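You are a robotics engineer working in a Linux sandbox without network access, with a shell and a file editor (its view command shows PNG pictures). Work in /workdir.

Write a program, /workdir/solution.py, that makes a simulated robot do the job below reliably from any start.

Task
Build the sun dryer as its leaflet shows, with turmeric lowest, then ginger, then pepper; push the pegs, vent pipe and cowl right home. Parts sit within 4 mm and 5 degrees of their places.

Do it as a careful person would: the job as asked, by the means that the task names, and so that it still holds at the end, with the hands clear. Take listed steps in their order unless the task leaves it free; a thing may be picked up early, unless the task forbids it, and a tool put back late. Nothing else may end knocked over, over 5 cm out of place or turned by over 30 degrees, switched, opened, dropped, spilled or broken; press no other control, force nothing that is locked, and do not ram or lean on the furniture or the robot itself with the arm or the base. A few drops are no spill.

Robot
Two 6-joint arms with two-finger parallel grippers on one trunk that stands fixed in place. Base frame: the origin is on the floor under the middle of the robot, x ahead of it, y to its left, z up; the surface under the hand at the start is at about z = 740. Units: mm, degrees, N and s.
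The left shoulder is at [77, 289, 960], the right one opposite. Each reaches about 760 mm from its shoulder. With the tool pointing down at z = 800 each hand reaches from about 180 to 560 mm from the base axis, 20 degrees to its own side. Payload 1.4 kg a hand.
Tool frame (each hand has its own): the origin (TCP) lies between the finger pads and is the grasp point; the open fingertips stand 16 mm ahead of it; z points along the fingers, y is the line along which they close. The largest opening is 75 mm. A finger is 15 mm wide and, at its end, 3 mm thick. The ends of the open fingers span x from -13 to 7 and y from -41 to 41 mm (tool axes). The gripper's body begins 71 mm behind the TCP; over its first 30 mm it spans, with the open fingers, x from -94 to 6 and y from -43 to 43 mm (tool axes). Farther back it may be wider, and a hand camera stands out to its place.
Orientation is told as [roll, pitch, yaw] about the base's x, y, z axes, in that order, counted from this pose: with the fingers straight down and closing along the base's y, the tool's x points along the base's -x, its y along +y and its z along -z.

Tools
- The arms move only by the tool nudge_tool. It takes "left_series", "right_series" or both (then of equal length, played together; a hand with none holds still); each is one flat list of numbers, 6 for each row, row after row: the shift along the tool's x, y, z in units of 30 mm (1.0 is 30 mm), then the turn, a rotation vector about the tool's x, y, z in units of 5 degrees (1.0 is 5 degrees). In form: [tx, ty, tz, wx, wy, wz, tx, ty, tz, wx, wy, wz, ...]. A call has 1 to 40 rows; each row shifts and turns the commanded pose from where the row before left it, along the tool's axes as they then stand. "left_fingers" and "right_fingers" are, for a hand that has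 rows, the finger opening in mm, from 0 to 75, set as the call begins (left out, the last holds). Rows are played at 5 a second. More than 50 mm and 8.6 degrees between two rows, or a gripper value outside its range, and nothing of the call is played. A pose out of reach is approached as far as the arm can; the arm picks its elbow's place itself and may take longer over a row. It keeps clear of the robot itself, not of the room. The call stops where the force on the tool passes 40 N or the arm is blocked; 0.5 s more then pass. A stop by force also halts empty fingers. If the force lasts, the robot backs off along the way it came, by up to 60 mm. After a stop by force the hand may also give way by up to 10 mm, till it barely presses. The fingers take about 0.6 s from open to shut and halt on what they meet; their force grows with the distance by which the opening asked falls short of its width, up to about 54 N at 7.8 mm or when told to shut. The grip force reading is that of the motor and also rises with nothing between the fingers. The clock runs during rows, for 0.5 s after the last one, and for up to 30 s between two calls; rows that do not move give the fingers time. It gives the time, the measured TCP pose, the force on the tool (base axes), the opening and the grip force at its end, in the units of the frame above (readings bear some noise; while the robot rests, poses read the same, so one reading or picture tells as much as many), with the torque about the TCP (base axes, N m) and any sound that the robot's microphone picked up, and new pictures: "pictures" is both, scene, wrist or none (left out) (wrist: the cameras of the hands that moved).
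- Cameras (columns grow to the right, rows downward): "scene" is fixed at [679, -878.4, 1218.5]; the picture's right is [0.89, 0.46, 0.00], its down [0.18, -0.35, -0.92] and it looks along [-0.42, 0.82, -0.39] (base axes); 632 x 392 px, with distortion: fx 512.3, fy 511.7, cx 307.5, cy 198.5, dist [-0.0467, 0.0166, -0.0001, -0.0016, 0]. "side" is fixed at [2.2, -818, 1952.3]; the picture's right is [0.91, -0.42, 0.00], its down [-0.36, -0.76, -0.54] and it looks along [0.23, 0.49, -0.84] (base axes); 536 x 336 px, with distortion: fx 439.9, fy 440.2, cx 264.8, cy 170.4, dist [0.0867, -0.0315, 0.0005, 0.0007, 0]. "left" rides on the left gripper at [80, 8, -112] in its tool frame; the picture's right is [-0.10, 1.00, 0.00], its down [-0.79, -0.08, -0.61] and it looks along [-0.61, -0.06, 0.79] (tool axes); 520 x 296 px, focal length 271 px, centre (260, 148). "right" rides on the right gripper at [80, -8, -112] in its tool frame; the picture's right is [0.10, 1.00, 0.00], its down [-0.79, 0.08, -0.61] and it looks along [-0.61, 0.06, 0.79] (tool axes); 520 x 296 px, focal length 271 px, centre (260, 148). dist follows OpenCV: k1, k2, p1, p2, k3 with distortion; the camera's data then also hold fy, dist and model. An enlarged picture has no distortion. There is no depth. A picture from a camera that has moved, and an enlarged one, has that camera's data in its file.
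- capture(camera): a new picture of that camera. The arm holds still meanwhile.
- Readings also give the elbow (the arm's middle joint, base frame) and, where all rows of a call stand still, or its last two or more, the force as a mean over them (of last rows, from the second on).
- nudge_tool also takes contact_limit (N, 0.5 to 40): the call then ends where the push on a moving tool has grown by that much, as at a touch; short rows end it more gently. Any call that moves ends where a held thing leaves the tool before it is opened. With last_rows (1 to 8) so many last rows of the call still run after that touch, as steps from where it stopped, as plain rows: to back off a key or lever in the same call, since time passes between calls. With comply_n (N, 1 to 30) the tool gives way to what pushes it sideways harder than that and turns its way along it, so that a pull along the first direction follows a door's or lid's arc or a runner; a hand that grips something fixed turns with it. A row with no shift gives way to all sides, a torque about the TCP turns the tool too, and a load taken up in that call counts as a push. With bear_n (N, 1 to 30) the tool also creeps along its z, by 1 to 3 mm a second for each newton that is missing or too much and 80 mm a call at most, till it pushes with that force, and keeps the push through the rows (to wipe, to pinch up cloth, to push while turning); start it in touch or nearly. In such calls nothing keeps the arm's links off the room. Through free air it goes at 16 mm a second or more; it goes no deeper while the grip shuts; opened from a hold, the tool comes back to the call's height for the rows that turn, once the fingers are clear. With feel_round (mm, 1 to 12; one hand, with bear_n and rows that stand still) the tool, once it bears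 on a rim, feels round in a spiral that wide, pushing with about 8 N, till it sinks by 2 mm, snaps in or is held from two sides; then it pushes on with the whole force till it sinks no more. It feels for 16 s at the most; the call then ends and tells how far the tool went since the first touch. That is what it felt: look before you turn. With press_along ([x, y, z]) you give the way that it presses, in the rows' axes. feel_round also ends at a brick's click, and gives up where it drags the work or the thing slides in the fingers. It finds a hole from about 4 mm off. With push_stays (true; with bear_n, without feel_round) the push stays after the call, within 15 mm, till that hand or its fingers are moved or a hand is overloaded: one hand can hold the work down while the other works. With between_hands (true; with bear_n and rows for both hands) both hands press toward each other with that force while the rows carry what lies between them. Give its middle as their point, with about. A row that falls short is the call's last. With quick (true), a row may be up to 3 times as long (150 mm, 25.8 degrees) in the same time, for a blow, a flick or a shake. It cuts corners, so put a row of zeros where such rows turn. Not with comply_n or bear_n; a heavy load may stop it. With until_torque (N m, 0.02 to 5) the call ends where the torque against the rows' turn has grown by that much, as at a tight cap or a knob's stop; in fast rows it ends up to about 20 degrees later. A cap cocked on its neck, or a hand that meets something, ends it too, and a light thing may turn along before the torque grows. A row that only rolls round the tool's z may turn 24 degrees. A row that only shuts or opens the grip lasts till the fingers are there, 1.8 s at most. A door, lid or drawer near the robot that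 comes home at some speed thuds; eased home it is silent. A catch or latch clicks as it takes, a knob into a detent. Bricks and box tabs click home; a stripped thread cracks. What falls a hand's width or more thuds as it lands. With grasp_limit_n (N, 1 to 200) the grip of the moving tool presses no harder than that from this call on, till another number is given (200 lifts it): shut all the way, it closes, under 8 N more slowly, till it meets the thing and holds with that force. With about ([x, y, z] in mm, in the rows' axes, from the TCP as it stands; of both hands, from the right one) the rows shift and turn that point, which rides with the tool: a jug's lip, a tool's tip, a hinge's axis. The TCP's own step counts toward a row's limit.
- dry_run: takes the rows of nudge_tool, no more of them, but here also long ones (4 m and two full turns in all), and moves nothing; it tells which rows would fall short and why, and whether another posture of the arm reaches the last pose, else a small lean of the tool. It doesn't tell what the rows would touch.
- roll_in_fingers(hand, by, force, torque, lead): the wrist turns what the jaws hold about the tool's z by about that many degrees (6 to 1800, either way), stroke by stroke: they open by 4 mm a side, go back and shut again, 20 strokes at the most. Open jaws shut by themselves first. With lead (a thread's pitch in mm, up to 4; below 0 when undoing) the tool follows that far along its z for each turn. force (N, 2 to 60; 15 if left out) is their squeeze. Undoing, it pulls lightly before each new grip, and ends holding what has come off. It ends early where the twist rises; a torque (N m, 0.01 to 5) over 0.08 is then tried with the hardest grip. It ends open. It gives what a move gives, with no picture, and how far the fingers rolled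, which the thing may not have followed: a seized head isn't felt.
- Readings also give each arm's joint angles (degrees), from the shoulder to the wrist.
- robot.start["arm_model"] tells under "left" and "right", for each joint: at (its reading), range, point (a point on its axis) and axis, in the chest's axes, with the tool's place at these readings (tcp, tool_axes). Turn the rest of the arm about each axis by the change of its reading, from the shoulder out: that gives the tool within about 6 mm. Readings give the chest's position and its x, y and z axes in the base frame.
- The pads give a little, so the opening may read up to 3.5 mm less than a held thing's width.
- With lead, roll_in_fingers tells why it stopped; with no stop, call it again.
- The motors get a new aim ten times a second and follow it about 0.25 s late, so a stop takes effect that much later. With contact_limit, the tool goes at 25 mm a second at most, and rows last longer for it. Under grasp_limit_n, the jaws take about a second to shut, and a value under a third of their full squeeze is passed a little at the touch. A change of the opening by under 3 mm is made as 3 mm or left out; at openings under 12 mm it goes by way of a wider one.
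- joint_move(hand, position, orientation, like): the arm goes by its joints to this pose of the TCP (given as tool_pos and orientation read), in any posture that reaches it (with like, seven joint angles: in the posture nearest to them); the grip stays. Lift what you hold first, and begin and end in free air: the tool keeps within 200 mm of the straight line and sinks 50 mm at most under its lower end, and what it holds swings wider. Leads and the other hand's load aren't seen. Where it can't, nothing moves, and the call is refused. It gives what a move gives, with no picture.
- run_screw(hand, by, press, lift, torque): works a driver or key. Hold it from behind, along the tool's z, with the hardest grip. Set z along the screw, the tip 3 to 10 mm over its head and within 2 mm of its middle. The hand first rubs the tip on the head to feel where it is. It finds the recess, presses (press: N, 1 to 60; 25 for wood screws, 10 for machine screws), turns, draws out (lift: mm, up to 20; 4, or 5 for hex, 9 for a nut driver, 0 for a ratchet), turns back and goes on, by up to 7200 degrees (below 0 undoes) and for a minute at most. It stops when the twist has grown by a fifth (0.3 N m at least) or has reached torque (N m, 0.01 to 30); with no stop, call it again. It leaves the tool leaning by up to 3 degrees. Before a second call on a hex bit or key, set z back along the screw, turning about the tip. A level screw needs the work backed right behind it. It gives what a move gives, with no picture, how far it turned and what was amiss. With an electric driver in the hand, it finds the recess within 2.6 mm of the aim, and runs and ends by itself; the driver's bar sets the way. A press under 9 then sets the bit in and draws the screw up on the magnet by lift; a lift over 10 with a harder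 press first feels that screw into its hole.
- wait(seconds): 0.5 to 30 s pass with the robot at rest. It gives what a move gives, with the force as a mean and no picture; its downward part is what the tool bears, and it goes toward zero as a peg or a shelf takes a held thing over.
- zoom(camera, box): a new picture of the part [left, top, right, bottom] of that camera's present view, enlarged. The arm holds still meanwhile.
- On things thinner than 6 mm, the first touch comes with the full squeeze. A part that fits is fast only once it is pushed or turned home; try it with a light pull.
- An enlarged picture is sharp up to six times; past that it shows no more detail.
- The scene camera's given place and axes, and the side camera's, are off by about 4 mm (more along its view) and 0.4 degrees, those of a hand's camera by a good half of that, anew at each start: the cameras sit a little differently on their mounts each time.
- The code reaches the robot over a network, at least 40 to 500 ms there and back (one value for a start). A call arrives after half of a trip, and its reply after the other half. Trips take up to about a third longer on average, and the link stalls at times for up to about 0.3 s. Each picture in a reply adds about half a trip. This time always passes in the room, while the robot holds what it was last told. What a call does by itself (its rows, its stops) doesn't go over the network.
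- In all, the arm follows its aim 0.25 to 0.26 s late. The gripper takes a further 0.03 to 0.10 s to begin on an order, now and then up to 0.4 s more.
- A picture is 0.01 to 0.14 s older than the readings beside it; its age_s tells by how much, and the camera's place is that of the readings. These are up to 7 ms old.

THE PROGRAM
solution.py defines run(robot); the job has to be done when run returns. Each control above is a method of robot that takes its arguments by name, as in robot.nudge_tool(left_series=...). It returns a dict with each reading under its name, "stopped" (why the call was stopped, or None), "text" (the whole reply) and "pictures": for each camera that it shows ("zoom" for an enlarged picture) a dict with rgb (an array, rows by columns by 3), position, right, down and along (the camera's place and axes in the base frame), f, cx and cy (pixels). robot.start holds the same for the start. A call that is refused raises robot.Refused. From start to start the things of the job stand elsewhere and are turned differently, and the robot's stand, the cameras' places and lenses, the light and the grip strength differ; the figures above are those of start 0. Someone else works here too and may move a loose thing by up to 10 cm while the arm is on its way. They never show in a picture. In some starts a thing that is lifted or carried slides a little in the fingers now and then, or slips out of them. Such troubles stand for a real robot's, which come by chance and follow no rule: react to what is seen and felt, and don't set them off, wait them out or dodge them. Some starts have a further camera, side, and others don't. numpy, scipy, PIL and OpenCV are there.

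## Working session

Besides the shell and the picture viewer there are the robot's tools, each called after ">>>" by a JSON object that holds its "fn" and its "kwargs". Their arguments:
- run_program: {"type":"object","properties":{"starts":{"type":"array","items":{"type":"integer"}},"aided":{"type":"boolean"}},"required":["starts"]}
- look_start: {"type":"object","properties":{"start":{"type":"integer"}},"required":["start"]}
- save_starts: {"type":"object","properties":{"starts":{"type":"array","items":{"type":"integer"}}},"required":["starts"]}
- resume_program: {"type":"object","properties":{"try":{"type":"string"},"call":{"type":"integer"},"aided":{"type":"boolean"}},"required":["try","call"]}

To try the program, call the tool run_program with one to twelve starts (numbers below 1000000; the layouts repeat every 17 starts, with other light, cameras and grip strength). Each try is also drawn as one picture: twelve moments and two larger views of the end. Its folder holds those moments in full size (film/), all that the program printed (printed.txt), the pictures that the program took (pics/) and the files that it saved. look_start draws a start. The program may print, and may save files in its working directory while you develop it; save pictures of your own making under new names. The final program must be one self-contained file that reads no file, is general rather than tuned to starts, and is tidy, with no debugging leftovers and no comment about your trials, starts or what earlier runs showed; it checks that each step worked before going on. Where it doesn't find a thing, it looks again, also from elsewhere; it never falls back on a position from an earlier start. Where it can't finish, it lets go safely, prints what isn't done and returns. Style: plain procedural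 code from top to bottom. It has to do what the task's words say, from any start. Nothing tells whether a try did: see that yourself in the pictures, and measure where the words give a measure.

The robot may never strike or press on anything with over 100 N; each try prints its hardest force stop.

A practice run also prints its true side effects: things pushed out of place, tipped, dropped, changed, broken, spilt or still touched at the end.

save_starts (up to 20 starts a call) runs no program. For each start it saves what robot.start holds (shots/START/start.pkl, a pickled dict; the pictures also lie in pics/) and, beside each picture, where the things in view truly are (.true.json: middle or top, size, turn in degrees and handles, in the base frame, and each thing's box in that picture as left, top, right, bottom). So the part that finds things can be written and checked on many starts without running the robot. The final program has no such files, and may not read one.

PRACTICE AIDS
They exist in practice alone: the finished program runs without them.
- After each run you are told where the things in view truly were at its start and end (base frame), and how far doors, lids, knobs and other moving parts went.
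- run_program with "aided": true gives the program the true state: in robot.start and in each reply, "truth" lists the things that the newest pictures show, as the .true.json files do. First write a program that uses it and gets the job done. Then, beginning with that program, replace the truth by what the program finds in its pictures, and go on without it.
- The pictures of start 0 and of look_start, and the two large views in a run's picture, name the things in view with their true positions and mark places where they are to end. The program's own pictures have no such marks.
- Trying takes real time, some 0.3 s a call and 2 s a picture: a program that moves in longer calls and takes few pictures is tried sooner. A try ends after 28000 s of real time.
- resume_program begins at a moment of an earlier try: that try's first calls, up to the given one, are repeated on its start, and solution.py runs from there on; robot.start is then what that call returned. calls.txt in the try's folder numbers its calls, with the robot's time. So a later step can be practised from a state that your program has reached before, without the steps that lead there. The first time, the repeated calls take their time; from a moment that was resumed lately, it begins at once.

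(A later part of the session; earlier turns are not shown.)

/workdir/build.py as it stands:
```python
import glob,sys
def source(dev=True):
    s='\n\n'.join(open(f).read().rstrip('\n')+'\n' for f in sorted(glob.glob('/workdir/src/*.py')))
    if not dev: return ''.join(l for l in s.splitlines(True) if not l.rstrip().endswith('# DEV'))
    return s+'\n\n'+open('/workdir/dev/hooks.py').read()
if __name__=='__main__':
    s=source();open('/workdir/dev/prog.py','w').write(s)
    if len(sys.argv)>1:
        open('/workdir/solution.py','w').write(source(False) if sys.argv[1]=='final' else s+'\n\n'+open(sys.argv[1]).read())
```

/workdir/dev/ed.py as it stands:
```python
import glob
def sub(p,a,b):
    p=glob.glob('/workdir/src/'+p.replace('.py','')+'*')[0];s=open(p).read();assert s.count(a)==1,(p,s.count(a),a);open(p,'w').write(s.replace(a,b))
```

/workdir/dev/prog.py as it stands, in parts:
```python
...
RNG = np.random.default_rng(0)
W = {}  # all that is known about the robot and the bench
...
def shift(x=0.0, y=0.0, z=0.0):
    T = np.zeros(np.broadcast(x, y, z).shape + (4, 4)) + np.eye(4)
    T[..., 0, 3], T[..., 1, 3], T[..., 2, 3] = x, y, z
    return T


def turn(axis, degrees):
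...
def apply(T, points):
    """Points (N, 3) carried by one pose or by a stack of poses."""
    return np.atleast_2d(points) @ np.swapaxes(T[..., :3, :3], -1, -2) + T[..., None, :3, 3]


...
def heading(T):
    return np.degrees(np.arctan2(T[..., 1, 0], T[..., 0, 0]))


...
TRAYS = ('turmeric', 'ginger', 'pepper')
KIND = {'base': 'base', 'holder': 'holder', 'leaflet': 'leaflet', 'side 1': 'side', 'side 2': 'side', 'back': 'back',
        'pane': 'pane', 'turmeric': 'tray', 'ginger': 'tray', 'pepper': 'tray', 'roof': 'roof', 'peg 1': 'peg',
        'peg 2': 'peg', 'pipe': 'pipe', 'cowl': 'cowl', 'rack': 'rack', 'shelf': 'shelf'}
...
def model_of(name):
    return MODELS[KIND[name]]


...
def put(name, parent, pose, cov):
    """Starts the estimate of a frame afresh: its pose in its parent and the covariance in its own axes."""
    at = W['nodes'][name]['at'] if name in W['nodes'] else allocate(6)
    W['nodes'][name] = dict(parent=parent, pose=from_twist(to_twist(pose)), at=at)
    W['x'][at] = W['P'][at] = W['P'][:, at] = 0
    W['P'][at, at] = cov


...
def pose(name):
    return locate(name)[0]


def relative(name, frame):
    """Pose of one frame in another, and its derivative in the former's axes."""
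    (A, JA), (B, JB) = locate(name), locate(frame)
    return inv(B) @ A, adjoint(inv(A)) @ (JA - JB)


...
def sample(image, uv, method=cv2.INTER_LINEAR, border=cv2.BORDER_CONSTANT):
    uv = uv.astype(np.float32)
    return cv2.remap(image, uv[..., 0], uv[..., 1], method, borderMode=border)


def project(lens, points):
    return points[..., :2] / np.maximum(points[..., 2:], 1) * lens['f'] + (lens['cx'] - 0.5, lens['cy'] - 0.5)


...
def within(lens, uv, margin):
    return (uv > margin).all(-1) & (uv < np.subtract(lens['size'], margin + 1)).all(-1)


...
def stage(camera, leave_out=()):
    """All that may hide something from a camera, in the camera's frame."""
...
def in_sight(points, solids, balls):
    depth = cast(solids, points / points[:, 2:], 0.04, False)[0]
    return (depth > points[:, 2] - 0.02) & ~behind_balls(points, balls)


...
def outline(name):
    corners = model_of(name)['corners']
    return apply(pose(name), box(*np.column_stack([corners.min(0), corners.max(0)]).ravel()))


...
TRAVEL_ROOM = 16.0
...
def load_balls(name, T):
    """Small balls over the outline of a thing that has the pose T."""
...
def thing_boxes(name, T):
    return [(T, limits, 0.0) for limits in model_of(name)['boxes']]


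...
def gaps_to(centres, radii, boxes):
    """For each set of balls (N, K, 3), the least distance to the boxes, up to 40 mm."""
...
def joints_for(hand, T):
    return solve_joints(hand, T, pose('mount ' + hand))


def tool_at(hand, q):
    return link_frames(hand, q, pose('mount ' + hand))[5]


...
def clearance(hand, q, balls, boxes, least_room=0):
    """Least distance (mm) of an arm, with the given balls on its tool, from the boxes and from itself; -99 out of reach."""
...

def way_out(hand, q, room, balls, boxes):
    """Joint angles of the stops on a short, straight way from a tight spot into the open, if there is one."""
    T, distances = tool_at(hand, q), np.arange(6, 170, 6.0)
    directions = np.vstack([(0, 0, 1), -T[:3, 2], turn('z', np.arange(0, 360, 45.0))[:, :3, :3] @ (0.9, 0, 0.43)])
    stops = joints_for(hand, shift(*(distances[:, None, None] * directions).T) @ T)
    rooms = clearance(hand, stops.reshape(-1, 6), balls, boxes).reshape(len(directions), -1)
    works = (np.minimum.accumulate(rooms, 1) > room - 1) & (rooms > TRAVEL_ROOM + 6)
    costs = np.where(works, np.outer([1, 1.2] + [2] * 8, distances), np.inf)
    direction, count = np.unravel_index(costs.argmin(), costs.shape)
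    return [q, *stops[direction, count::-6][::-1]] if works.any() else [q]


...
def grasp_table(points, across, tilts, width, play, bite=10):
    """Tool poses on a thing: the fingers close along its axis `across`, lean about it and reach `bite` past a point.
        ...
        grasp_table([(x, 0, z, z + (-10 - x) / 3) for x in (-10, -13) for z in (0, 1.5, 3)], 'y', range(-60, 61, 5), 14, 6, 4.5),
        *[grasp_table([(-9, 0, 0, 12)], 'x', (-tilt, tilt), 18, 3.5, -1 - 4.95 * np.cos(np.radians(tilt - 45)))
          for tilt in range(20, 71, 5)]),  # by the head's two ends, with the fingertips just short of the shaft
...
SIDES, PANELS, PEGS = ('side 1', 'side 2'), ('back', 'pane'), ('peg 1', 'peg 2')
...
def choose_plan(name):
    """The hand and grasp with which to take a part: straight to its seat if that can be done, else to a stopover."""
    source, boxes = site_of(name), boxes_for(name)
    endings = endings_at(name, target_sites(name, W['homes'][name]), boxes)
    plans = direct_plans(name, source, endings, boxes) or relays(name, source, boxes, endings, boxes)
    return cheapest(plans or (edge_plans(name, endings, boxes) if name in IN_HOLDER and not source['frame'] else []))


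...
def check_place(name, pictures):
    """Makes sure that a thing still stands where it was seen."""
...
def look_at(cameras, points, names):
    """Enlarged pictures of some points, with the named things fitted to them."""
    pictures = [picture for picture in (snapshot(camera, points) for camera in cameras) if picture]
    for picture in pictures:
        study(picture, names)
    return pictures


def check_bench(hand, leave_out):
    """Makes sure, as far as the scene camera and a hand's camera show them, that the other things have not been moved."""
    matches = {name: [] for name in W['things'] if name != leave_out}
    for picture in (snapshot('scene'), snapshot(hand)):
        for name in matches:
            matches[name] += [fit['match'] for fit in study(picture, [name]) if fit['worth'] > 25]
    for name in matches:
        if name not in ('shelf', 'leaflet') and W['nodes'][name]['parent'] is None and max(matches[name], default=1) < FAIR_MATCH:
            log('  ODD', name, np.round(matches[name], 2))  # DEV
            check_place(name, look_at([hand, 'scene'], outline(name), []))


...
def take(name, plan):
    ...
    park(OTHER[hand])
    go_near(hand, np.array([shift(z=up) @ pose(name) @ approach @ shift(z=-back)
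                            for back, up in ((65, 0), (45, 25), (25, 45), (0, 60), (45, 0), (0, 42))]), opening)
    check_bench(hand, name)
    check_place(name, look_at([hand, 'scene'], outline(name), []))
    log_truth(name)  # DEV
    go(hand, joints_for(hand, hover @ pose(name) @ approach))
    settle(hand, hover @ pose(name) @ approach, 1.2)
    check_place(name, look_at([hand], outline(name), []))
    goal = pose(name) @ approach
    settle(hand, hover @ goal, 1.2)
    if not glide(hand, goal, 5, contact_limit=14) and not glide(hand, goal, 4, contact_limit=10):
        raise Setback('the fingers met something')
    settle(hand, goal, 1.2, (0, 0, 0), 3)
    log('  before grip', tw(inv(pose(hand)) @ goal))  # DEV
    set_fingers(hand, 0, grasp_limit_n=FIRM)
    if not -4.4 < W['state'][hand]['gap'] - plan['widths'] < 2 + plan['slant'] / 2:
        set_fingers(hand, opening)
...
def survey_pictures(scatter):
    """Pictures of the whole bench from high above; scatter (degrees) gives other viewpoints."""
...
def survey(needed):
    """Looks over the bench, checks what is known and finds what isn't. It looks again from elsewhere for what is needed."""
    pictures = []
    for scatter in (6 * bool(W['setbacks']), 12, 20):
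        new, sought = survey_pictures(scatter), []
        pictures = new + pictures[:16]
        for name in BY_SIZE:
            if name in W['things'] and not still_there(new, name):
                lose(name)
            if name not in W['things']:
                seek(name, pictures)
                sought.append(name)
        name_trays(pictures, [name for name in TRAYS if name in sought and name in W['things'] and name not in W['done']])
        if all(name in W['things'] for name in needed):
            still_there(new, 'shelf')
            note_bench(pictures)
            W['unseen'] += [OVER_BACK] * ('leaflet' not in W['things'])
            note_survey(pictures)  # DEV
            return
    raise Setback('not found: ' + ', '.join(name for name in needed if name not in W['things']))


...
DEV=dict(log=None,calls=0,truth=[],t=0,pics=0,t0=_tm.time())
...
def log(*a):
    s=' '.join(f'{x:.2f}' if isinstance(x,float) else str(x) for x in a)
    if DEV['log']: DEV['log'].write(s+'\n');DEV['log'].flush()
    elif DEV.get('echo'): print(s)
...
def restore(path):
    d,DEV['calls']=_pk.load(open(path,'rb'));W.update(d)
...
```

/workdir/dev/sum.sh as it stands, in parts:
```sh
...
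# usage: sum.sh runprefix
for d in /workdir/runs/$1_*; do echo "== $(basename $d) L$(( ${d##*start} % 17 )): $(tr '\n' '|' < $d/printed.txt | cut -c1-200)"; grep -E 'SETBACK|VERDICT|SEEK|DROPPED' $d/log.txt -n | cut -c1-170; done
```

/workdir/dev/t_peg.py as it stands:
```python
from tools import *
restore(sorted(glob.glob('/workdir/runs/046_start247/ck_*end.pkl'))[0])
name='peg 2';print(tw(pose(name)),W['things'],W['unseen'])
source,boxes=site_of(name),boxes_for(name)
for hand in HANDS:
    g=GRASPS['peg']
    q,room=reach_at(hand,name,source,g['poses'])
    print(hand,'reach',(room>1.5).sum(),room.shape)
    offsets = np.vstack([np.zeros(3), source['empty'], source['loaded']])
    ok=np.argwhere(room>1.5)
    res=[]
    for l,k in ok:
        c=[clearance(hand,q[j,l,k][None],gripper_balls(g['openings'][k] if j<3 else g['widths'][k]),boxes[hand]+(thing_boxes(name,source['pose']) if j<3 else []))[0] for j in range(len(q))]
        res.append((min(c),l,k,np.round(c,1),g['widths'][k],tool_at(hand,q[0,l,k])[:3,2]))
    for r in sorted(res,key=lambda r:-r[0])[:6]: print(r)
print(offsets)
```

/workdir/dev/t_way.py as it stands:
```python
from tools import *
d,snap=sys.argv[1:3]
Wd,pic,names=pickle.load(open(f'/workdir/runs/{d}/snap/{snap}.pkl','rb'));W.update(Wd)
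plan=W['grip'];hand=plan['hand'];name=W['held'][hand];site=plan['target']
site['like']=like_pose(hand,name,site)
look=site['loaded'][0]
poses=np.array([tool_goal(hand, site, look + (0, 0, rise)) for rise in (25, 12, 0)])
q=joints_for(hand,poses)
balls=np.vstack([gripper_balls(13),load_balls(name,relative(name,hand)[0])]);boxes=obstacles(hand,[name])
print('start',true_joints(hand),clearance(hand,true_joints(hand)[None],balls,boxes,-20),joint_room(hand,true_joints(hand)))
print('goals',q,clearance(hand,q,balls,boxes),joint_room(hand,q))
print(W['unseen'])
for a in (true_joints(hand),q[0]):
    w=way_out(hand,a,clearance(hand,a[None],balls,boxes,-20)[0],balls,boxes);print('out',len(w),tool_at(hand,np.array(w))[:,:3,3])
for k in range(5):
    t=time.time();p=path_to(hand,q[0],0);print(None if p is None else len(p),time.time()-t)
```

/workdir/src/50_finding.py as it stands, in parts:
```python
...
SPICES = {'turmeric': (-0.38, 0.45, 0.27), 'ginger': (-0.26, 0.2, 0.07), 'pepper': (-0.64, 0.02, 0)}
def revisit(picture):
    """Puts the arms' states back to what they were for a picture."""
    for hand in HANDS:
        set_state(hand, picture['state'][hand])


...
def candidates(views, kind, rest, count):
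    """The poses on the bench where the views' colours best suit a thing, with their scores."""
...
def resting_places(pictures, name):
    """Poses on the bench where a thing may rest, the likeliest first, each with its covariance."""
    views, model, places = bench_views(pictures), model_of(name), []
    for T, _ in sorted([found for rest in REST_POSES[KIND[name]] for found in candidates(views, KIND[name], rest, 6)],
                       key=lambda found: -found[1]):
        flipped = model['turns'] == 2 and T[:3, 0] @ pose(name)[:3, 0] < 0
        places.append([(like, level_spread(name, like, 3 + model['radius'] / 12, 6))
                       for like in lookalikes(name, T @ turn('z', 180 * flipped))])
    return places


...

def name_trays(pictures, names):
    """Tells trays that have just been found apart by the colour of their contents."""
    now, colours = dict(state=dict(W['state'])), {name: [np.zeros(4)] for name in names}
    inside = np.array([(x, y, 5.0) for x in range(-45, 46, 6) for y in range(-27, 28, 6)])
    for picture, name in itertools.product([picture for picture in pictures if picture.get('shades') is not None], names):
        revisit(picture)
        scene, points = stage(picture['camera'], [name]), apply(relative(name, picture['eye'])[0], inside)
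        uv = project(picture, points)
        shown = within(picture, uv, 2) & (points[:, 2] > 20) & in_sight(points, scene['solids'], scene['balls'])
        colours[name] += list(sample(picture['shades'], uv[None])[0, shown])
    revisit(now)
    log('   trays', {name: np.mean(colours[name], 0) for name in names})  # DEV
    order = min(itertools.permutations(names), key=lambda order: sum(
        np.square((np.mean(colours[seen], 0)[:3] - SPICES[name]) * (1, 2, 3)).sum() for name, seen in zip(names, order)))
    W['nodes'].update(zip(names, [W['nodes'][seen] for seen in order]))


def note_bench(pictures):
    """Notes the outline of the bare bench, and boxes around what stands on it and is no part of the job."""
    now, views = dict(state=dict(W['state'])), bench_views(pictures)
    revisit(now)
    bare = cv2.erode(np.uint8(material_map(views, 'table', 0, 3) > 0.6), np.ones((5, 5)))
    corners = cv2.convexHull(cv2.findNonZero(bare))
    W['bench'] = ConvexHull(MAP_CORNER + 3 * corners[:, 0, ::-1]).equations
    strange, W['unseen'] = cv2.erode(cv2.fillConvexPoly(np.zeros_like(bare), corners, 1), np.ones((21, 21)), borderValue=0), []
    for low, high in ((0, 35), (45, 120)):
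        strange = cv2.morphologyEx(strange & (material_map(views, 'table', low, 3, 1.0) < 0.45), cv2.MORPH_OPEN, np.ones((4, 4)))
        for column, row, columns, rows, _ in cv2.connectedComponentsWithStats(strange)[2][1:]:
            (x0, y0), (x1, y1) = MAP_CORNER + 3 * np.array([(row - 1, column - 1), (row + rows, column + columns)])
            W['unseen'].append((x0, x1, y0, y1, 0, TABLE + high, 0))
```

```bash
cd /workdir/dev; cat > /tmp/e.py <<'E'
import sys; sys.path.insert(0,'/workdir/dev')
from ed import sub
s=open('/workdir/src/50_finding.py').read()
a=s.index('def name_trays');b=s.index('def note_bench')
s=s[:a]+'''def contents_colour(pictures, name):
    """The mean colour inside a tray, and how far it can be trusted, from 0 to 1."""
    inside, colours = np.array([(x, y, 5.0) for x in range(-45, 46, 6) for y in range(-27, 28, 6)]), [np.zeros(4)]
    for picture in [picture for picture in pictures if picture.get('shades') is not None]:
        revisit(picture)
        scene, points = stage(picture['camera'], [name]), apply(relative(name, picture['eye'])[0], inside)
        uv = project(picture, points)
        shown = within(picture, uv, 2) & (points[:, 2] > 20) & in_sight(points, scene['solids'], scene['balls'])
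        colours += list(sample(picture['shades'], uv[None])[0, shown])
    return np.mean(colours, 0)[:3], min((len(colours) - 1) / len(inside), 1)


def name_trays(pictures):
    """Shares out the names of the trays that aren't built in yet by the colours of their contents."""
    now, names = dict(state=dict(W['state'])), [name for name in TRAYS if name not in W['seated']]
    colours = {name: contents_colour(pictures, name) for name in names if name in W['things']}
    revisit(now)
    log('   trays', colours)  # DEV
    renamed = min((dict(zip(names, order)) for order in itertools.permutations(names)), key=lambda renamed: sum(
        trust * np.square((colour - SPICES[renamed[name]]) * (1, 2, 3)).sum() for name, (colour, trust) in colours.items()))
    W['nodes'] = {renamed.get(name, name): node for name, node in W['nodes'].items()}
    W['things'] = [renamed.get(name, name) for name in W['things']]


'''+s[b:]
open('/workdir/src/50_finding.py','w').write(s)
sub('50_finding',"candidates(views, KIND[name], rest, 6)],\n                       key=lambda found: -found[1]):","candidates(views, KIND[name], rest, 14)],\n                       key=lambda found: -found[1])[:20]:")
sub('90_job',"""        new, sought = survey_pictures(scatter), []
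""","""        new = survey_pictures(scatter)
""")
sub('90_job',"""                sought.append(name)
        name_trays(pictures, [name for name in TRAYS if name in sought and name in W['things'] and name not in W['done']])
""","""        name_trays(new)
""")
sub('80_skills',"""    check_place(name, look_at([hand], outline(name), []))
""","""    check_place(name, look_at([hand, 'scene'], outline(name), []))
""")
sub('60_plan',"""    return [q, *stops[direction, count::-6][::-1]] if works.any() else [q]
""","""    return [q, *stops[direction, count::-6][::-1]] if works.any() else wriggle_out(hand, q, room, balls, boxes)
""")
sub('60_plan',"""def way_out(hand, q, room, balls, boxes):
    \"\"\"Joint angles of the stops on a short, straight way from a tight spot into the open, if there is one.\"\"\"
""","""def wriggle_out(hand, q, room, balls, boxes):
    \"\"\"Joint angles of small steps from a tight spot into the open, each toward more room or upward.\"\"\"
    stops = [q]
    for _ in range(30):
        moves = np.clip(RNG.normal(0, (4, 4, 6, 2), (120, 4)), -8, 8)
        T = tool_at(hand, stops[-1])
        tries = joints_for(hand, shift(*(T[:3, 3] + moves[:, :3]).T) @ turn('z', moves[:, 3]) @ shift(*-T[:3, 3]) @ T)
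        rooms = clearance(hand, tries, balls, boxes)
        best = (rooms + 0.25 * moves[:, 2]).argmax()
        if rooms[best] < room - 1:
            break
        stops.append(tries[best])
        if rooms[best] > TRAVEL_ROOM + 6:
            return stops
    return [q]


def way_out(hand, q, room, balls, boxes):
    \"\"\"Joint angles of the stops on a short way from a tight spot into the open; a straight one if there is one.\"\"\"
""")
sub('60_plan',"""        *[grasp_table([(-9, 0, 0, 12)], 'x'""","""        grasp_table([(x, 0, 0, 14 + x / 3) for x in (10, 15, 20)], 'y', range(-60, 61, 5), 7, 5, 4.5),
        *[grasp_table([(-9, 0, 0, 12)], 'x'""")
E
python3 /tmp/e.py; cd ..; python3 build.py; cd dev; python3 t_way.py 046_start272 538b | tail -22;  python3 t_peg.py | grep -A4 reach | cut -c1-200
```

```text
start [55.91 42.3  91.27 55.73 83.88 31.86] [6.87] 31.327463089281814
goals [[  0.97  10.78 100.86  67.79  79.89  98.31]
 [  0.97  11.2  103.35  64.88  79.89  98.31]
 [  0.97  11.71 105.51  62.2   79.89  98.31]] [23.45 12.31  7.25] [19.27 19.69 19.69]
[(np.float64(223.0), np.float64(292.0), np.float64(495.0), np.float64(570.0), 0, 775.0, 0), (np.float64(250.0), np.float64(271.0), np.float64(609.0), np.float64(633.0), 0, 775.0, 0), (np.float64(325.0), np.float64(370.0), np.float64(492.0), np.float64(633.0), 0, 775.0, 0), (np.float64(412.0), np.float64(478.0), np.float64(513.0), np.float64(633.0), 0, 775.0, 0), (np.float64(625.0), np.float64(775.0), np.float64(-195.0), np.float64(264.0), 0, 775.0, 0), (np.float64(709.0), np.float64(766.0), np.float64(-219.0), np.float64(-189.0), 0, 775.0, 0), (np.float64(232.0), np.float64(292.0), np.float64(498.0), np.float64(543.0), 0, 860.0, 0), (np.float64(331.0), np.float64(370.0), np.float64(495.0), np.float64(636.0), 0, 860.0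, 0), (np.float64(415.0), np.float64(472.0), np.float64(516.0), np.float64(636.0), 0, 860.0, 0), (np.float64(664.0), np.float64(778.0), np.float64(-150.0), np.float64(267.0), 0, 860.0, 0), (np.float64(712.0), np.float64(769.0), np.float64(-216.0), np.float64(-186.0), 0, 860.0, 0)]
out 4 [[213.76   3.41 804.88]
 [208.4    7.09 798.15]
 [210.81   9.34 791.89]
 [210.73   7.89 791.26]]
out 2 [[ 380.79 -224.78  959.52]
 [ 380.79 -224.78  965.52]]
5 0.26362085342407227
6 0.7153873443603516
6 0.22451996803283691
6 0.20872902870178223
5 0.2819690704345703
left reach 260 (4, 494)
(np.float64(-0.7744598388671875), np.int64(0), np.int64(330), array([-0. , -0.2, -0.8,  0.9,  1.6]), np.int64(7), array([-0.18, -0.18, -0.97]))
(np.float64(-1.8719940185546875), np.int64(0), np.int64(378), array([-1.7, -1.9, -0. ,  1.6, -0.1]), np.int64(7), array([-0.12, -0.12, -0.98]))
(np.float64(-3.7835826873779297), np.int64(0), np.int64(428), array([ 0.9,  1.7, -3.8, -2.1,  3.4]), np.int64(7), array([-0.12, -0.12, -0.98]))
(np.float64(-3.853812325989118), np.int64(0), np.int64(426), array([-3.5, -3.6, -2.1, -3.9, -1.8]), np.int64(7), array([-0.06, -0.06, -1.  ]))
--
right reach 477 (4, 494)
(np.float64(-3.853812325989118), np.int64(0), np.int64(426), array([-3.5, -3.6, -2.1, -3.9, -1.8]), np.int64(7), array([-0.06, -0.06, -1.  ]))
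(np.float64(-5.3941650390625), np.int64(0), np.int64(328), array([-5.2, -5.4,  3.7,  4.4, -3.6]), np.int64(7), array([-0.12, -0.12, -0.98]))
(np.float64(-6.750911390451471), np.int64(0), np.int64(378), array([-6.8, -1.9, -0. ,  1.6, -0.3]), np.int64(7), array([-0.12, -0.12, -0.98]))
(np.float64(-7.1548309326171875), np.int64(0), np.int64(376), array([-7. , -7.2, -1.4, -2.6, -5.4]), np.int64(7), array([-0.06, -0.06, -1.  ]))
```

```bash
cd /workdir/dev; cat t_plan.py; cat > t_disp.py <<'E'
from tools import *
import random
rng=np.random.default_rng(int(sys.argv[1]));kind=sys.argv[2];N=int(sys.argv[3])
runs={}
for d in sorted(glob.glob('/workdir/runs/04[0-9]_*')):
    s=int(d.split('start')[-1])
    if 'built' in open(d+'/printed.txt').read() and glob.glob(d+'/ck_*_cowl.pkl'): runs[s%17]=d
bad=tot=0
for L,d in sorted(runs.items()):
    for it in range(N):
        name=random.Random(it).choice({'peg':PEGS,'tray':TRAYS}.get(kind,(kind,))) if kind not in('peg','tray') else {'peg':PEGS,'tray':TRAYS}[kind][it%(2 if kind=='peg' else 3)]
        f=sorted(glob.glob(d+f"/ck_*_{name.replace(' ','')}.pkl"))[-1];restore(f)
        W.setdefault('tries',{});T0=pose(name);c=apply(T0,model_of(name)['middle'])[0]
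        for _ in range(200):
            a=rng.uniform(0,2*np.pi);r=rng.uniform(50,100)
            T=shift(c[0]+r*np.cos(a),c[1]+r*np.sin(a))@turn('z',rng.uniform(-30,30))@shift(-c[0],-c[1])@T0
            b=load_balls(name,T);boxes=[bb for o in W['things'] if o not in(name,'shelf') for bb in thing_boxes(o,pose(o))]
            if b[:,0].min()>165 and b[:,0].max()<680 and gaps_to(b[None,:,:3],b[:,3],boxes)[0]>12: break
        else: continue
        put(name,None,T,np.eye(6)*.01);t=time.time();tot+=1
        try: p=choose_plan(name)
        except Setback: bad+=1;print('L',L,name,'FAIL',np.round(apply(T,model_of(name)['middle'])[0]),round(heading(T)),'base',np.round(pose('base')[:2,3]),round(time.time()-t,1),flush=True)
print(kind,'fail',bad,'of',tot,'layouts',len(runs))
E
(python3 t_disp.py 0 peg 10 > /tmp/a.txt 2>&1 & (python3 t_disp.py 0 pipe 4; python3 t_disp.py 0 cowl 4;python3 t_disp.py 0 tray 9;python3 t_disp.py 0 roof 4) > /tmp/b.txt 2>&1; wait); cat /tmp/a.txt /tmp/b.txt
```

```text
# usage: t_plan.py moved-thing count runs...   simulates all planning with one thing displaced
from tools import *
import prog
def fake_move(name,p):
    T=p['target'];OUT.append(f"{name[:3]}{name[-1] if name[-1] in '12' else ''}:{p['hand'][0].upper()}{p['costs']:.0f}"+('' if T['frame']=='base' else '>'))
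    W['seated'].pop(name,None)
    if 'home' in T: W['seated'][name]=T['home'];put(name,'base',T['home'],spread(.3,.1))
    elif T['frame']: put(name,T['frame'],T['seat'],spread(.3,.1))
    else: put(name,None,T['pose'],spread(.3,.1))
prog.move=fake_move
def displace(name,R):
    balls=load_balls(name,np.eye(4));boxes=[b for o in W['things'] if o!=name and W['nodes'][o]['parent']!=name for b in thing_boxes(o,pose(o))]+[(np.eye(4),np.array(u,float),0.) for u in W['unseen']]
    for _ in range(300):
        a=R.uniform(0,6.283);d=R.uniform(40,100);T=shift(d*np.cos(a),d*np.sin(a))@shift(*pose(name)[:3,3])@turn('z',R.normal(0,6))@shift(*-pose(name)[:3,3])@pose(name)
        c=apply(T[None],balls[:,:3])
        if gaps_to(c,balls[:,3],boxes)[0]>6 and c[0,:,0].min()>pose('shelf')[0,3]+10 and c[0,:,0].max()<680:
            W['nodes'][name]=dict(W['nodes'][name],pose=T);W['x'][W['nodes'][name]['at']]=0;return f'{d*np.cos(a):.0f},{d*np.sin(a):.0f}'
def simulate():
    prepare();ok=True
    for n in STEPS:
        for k in range(4):
            if n in W['seated'] and apart(W['seated'][n],W['homes'][n])[0]<1: break
            try: fake_move(n,choose_plan(n))
            except Setback: OUT.append(n+':-----');ok=False;break
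        W['seated'][n]=W['homes'][n];put(n,'base',W['homes'][n],spread(.3,.1))
    return ok
if __name__=='__main__':
  for run in sys.argv[3:]:
    for k in range(int(sys.argv[2])):
        W.clear();restore(sorted(glob.glob(f'/workdir/runs/{run}/ck_*.pkl'))[0]);OUT=[];t=time.time()
        d=displace(sys.argv[1],np.random.default_rng(k+int(run.split('start')[1]))) if sys.argv[1]!='-' else '-'
        if d is None: print(run,'no room');break
        ok=simulate();print('ok  ' if ok else 'FAIL',run[9:],'L',int(run[9:])%17,d,pose('base')[:2,3].round(),' '.join(o for o in OUT if not ok and '---' in o or '>' in o),f'{time.time()-t:.0f}s',flush=True)
L 0 peg 2 FAIL [267. -34. 747.] 173 base [403. -85.] 0.8
L 0 peg 2 FAIL [231. -37. 747.] -149 base [403. -85.] 0.8
L 2 peg 1 FAIL [336. -11. 747.] -89 base [443.  23.] 0.8
L 3 peg 2 FAIL [ 229. -126.  747.] -149 base [ 439. -132.] 0.9
L 4 peg 2 FAIL [ 303. -147.  747.] -38 base [ 423. -136.] 0.9
L 5 peg 2 FAIL [201.  54. 747.] 86 base [437. -80.] 0.7
L 7 peg 1 FAIL [ 182. -228.  747.] -83 base [ 470. -127.] 0.8
L 11 peg 1 FAIL [ 184. -329.  747.] -84 base [ 439. -158.] 0.7
L 12 peg 2 FAIL [183. -74. 747.] -106 base [ 416. -121.] 0.8
L 12 peg 2 FAIL [ 178. -101.  747.] -101 base [ 416. -121.] 0.8
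L 12 peg 2 FAIL [245. -81. 747.] -138 base [ 416. -121.] 0.8
L 16 peg 2 FAIL [ 194. -112.  747.] 69 base [395. -25.] 0.8
peg fail 12 of 170 layouts 17
L 0 pipe FAIL [539. -17. 755.] 67 base [403. -86.] 1.0
L 0 pipe FAIL [552. -28. 755.] 77 base [403. -86.] 1.0
L 3 pipe FAIL [548.   8. 755.] -121 base [ 440. -132.] 1.0
L 7 pipe FAIL [492.   7. 755.] -138 base [ 470. -126.] 0.9
L 7 pipe FAIL [554.  -9. 755.] -172 base [ 470. -126.] 0.9
L 7 pipe FAIL [513. -11. 755.] 174 base [ 470. -126.] 0.9
L 9 pipe FAIL [507. -55. 755.] -113 base [ 392. -148.] 1.1
pipe fail 7 of 68 layouts 17
L 12 cowl FAIL [647. 232. 755.] -11 base [ 416. -122.] 0.4
cowl fail 1 of 68 layouts 17
tray fail 0 of 148 layouts 17
roof fail 0 of 67 layouts 17
```

```bash
cd /workdir/runs; for d in 04[0-6]_*; do [ -f $d/log.txt ] && echo $d $(grep -h "  pinched" $d/log.txt | sed -E 's/.*pinched ([0-9.]+) \[[^]]*\] \[ *(-?[0-9.]+).*/\1:\2/' | head -4| tr '\n' ' ') $(grep OFFS $d/log.txt | grep -oE "'peg [12]': \[[-0-9.]+" | tr '\n' ' '); done | cut -c1-150; grep -h -A12 "checkpoint pinch" 04[0-6]_*/log.txt | grep -c "snap\b.*heard\|heard.*snap"; grep -h "heard\|snap'" 046_start273/log.txt | cut -c1-260 | head
```

```text
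040_start129 32.90:-1.84 33.80:-0.85 'peg 1': [-0.1 'peg 2': [1.9
040_start138 33.10:-0.6 32.90:-1.01 'peg 1': [1.7 'peg 2': [-0.9
041_start204 33.00:-0.88 33.00:-1.19 'peg 1': [2.3 'peg 2': [-0.6
041_start205 33.60:-1.48 32.70:-0.64 'peg 1': [-1.8 'peg 2': [1.0
041_start207 35.90:-0.45 33.10:-2.21 33.10:-1.26 'peg 2': [-2.1 'peg 1': [0.3
041_start208 32.80:-0.53 33.90:-0.5 'peg 2': [0.5 'peg 1': [-2.3
041_start209 33.60:-0.41 33.00:-1.01 'peg 2': [-0.9 'peg 1': [1.5
041_start213 33.00:-0.77 33.60:-0.42 'peg 2': [-0.5 'peg 1': [0.1
041_start214 33.50:-0.52 32.90:-0.66 'peg 1': [-0.2 'peg 2': [1.8
041_start217 33.10:-0.94 33.20:-0.68 'peg 2': [-1.5 'peg 1': [0.7
042_start210 'peg 2': [-307.6 'peg 1': [-23.7
042_start211 'peg 2': [-273.7 'peg 1': [-133.9
042_start212 'peg 2': [-55.3 'peg 1': [-309.4
042_start215 33.20:-0.96 'peg 2': [-144.8 'peg 1': [-0.3
042_start216 'peg 1': [49.1 'peg 2': [-109.8
042_start218 'peg 1': [-46.5 'peg 2': [11.9
043_start227 33.80:-0.44 33.80:-0.52 'peg 2': [1.1 'peg 1': [-1.3
043_start228 33.80:-0.74 33.60:-0.68 'peg 2': [2.2 'peg 1': [-0.1
043_start229 34.20:-0.43 33.90:-0.85 'peg 2': [-0.8 'peg 1': [1.8
043_start232 33.00:-1.16 33.70:-0.76 'peg 2': [1.9 'peg 1': [-0.5
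043_start233 33.80:-0.53 33.10:-1.23 'peg 1': [1.4 'peg 2': [-1.3
043_start235 33.20:-1.07 33.00:-0.78 'peg 1': [0.9 'peg 2': [-1.7
043_start236 33.00:-1.22 33.80:-0.48 'peg 1': [0.7 'peg 2': [-1.8
043_start237 33.00:-0.86 'peg 1': [-1.0 'peg 2': [-246.1
044_start111 33.70:-0.65 33.00:-1.03 'peg 2': [-1.2 'peg 1': [1.5
044_start112 33.20:-0.53 33.20:-0.34 'peg 1': [-0.9 'peg 2': [1.5
044_start237 'peg 1': [153.4 'peg 2': [-159.8
044_start238 33.90:-0.07 33.30:-0.99 'peg 1': [1.5 'peg 2': [-1.2
044_start242 33.20:-1.21 33.70:-0.08 'peg 2': [0.5 'peg 1': [-1.2
044_start254 33.20:-0.75 32.90:-1.12 'peg 1': [0.3 'peg 2': [-1.4
045_start239 33.40:-0.84 33.40:-0.59 'peg 1': [-2.0 'peg 2': [1.1
045_start240 34.30:-0.21 32.90:-1.2 'peg 1': [1.5 'peg 2': [-1.1
045_start241 33.10:-1.14 32.70:-2.68 33.10:-0.02 33.10:-3.72 'peg 1': [-1.1 'peg 2': [2.3
045_start245
045_start247
045_start271 33.80:-0.28 33.40:-0.79 'peg 1': [0.4 'peg 2': [-1.5
046_start245 33.80:-0.93 34.30:-0.5 'peg 2': [1.2 'peg 1': [-1.1
046_start247 33.80:-0.68 'peg 1': [-0.9 'peg 2': [-71.3
046_start272 33.60:-1.14 34.20:-0.89 'peg 1': [2.6 'peg 2': [-0.3
046_start273 32.90:-1.29 33.60:-0.29 'peg 1': [-0.5 'peg 2': [1.7
046_start274 33.30:-0.35 33.00:-1.15 'peg 1': [1.3 'peg 2': [-1.2
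046_start275 35.10:-1.08 32.80:-0.72 'peg 2': [-1.2 'peg 1': [1.2
0
  [637] 854s nudge_tool right n4 17.0mm pos[480.0, -83.5, 936.6] F[0.2, -0.46, 15.89] gap28.3 g53.5  || heard: snap
  [688] 914s nudge_tool left n4 15.4mm pos[474.6, -79.5, 964.8] F[1.37, -0.8, 16.63] gap46.5 g53.5  || heard: snap
```

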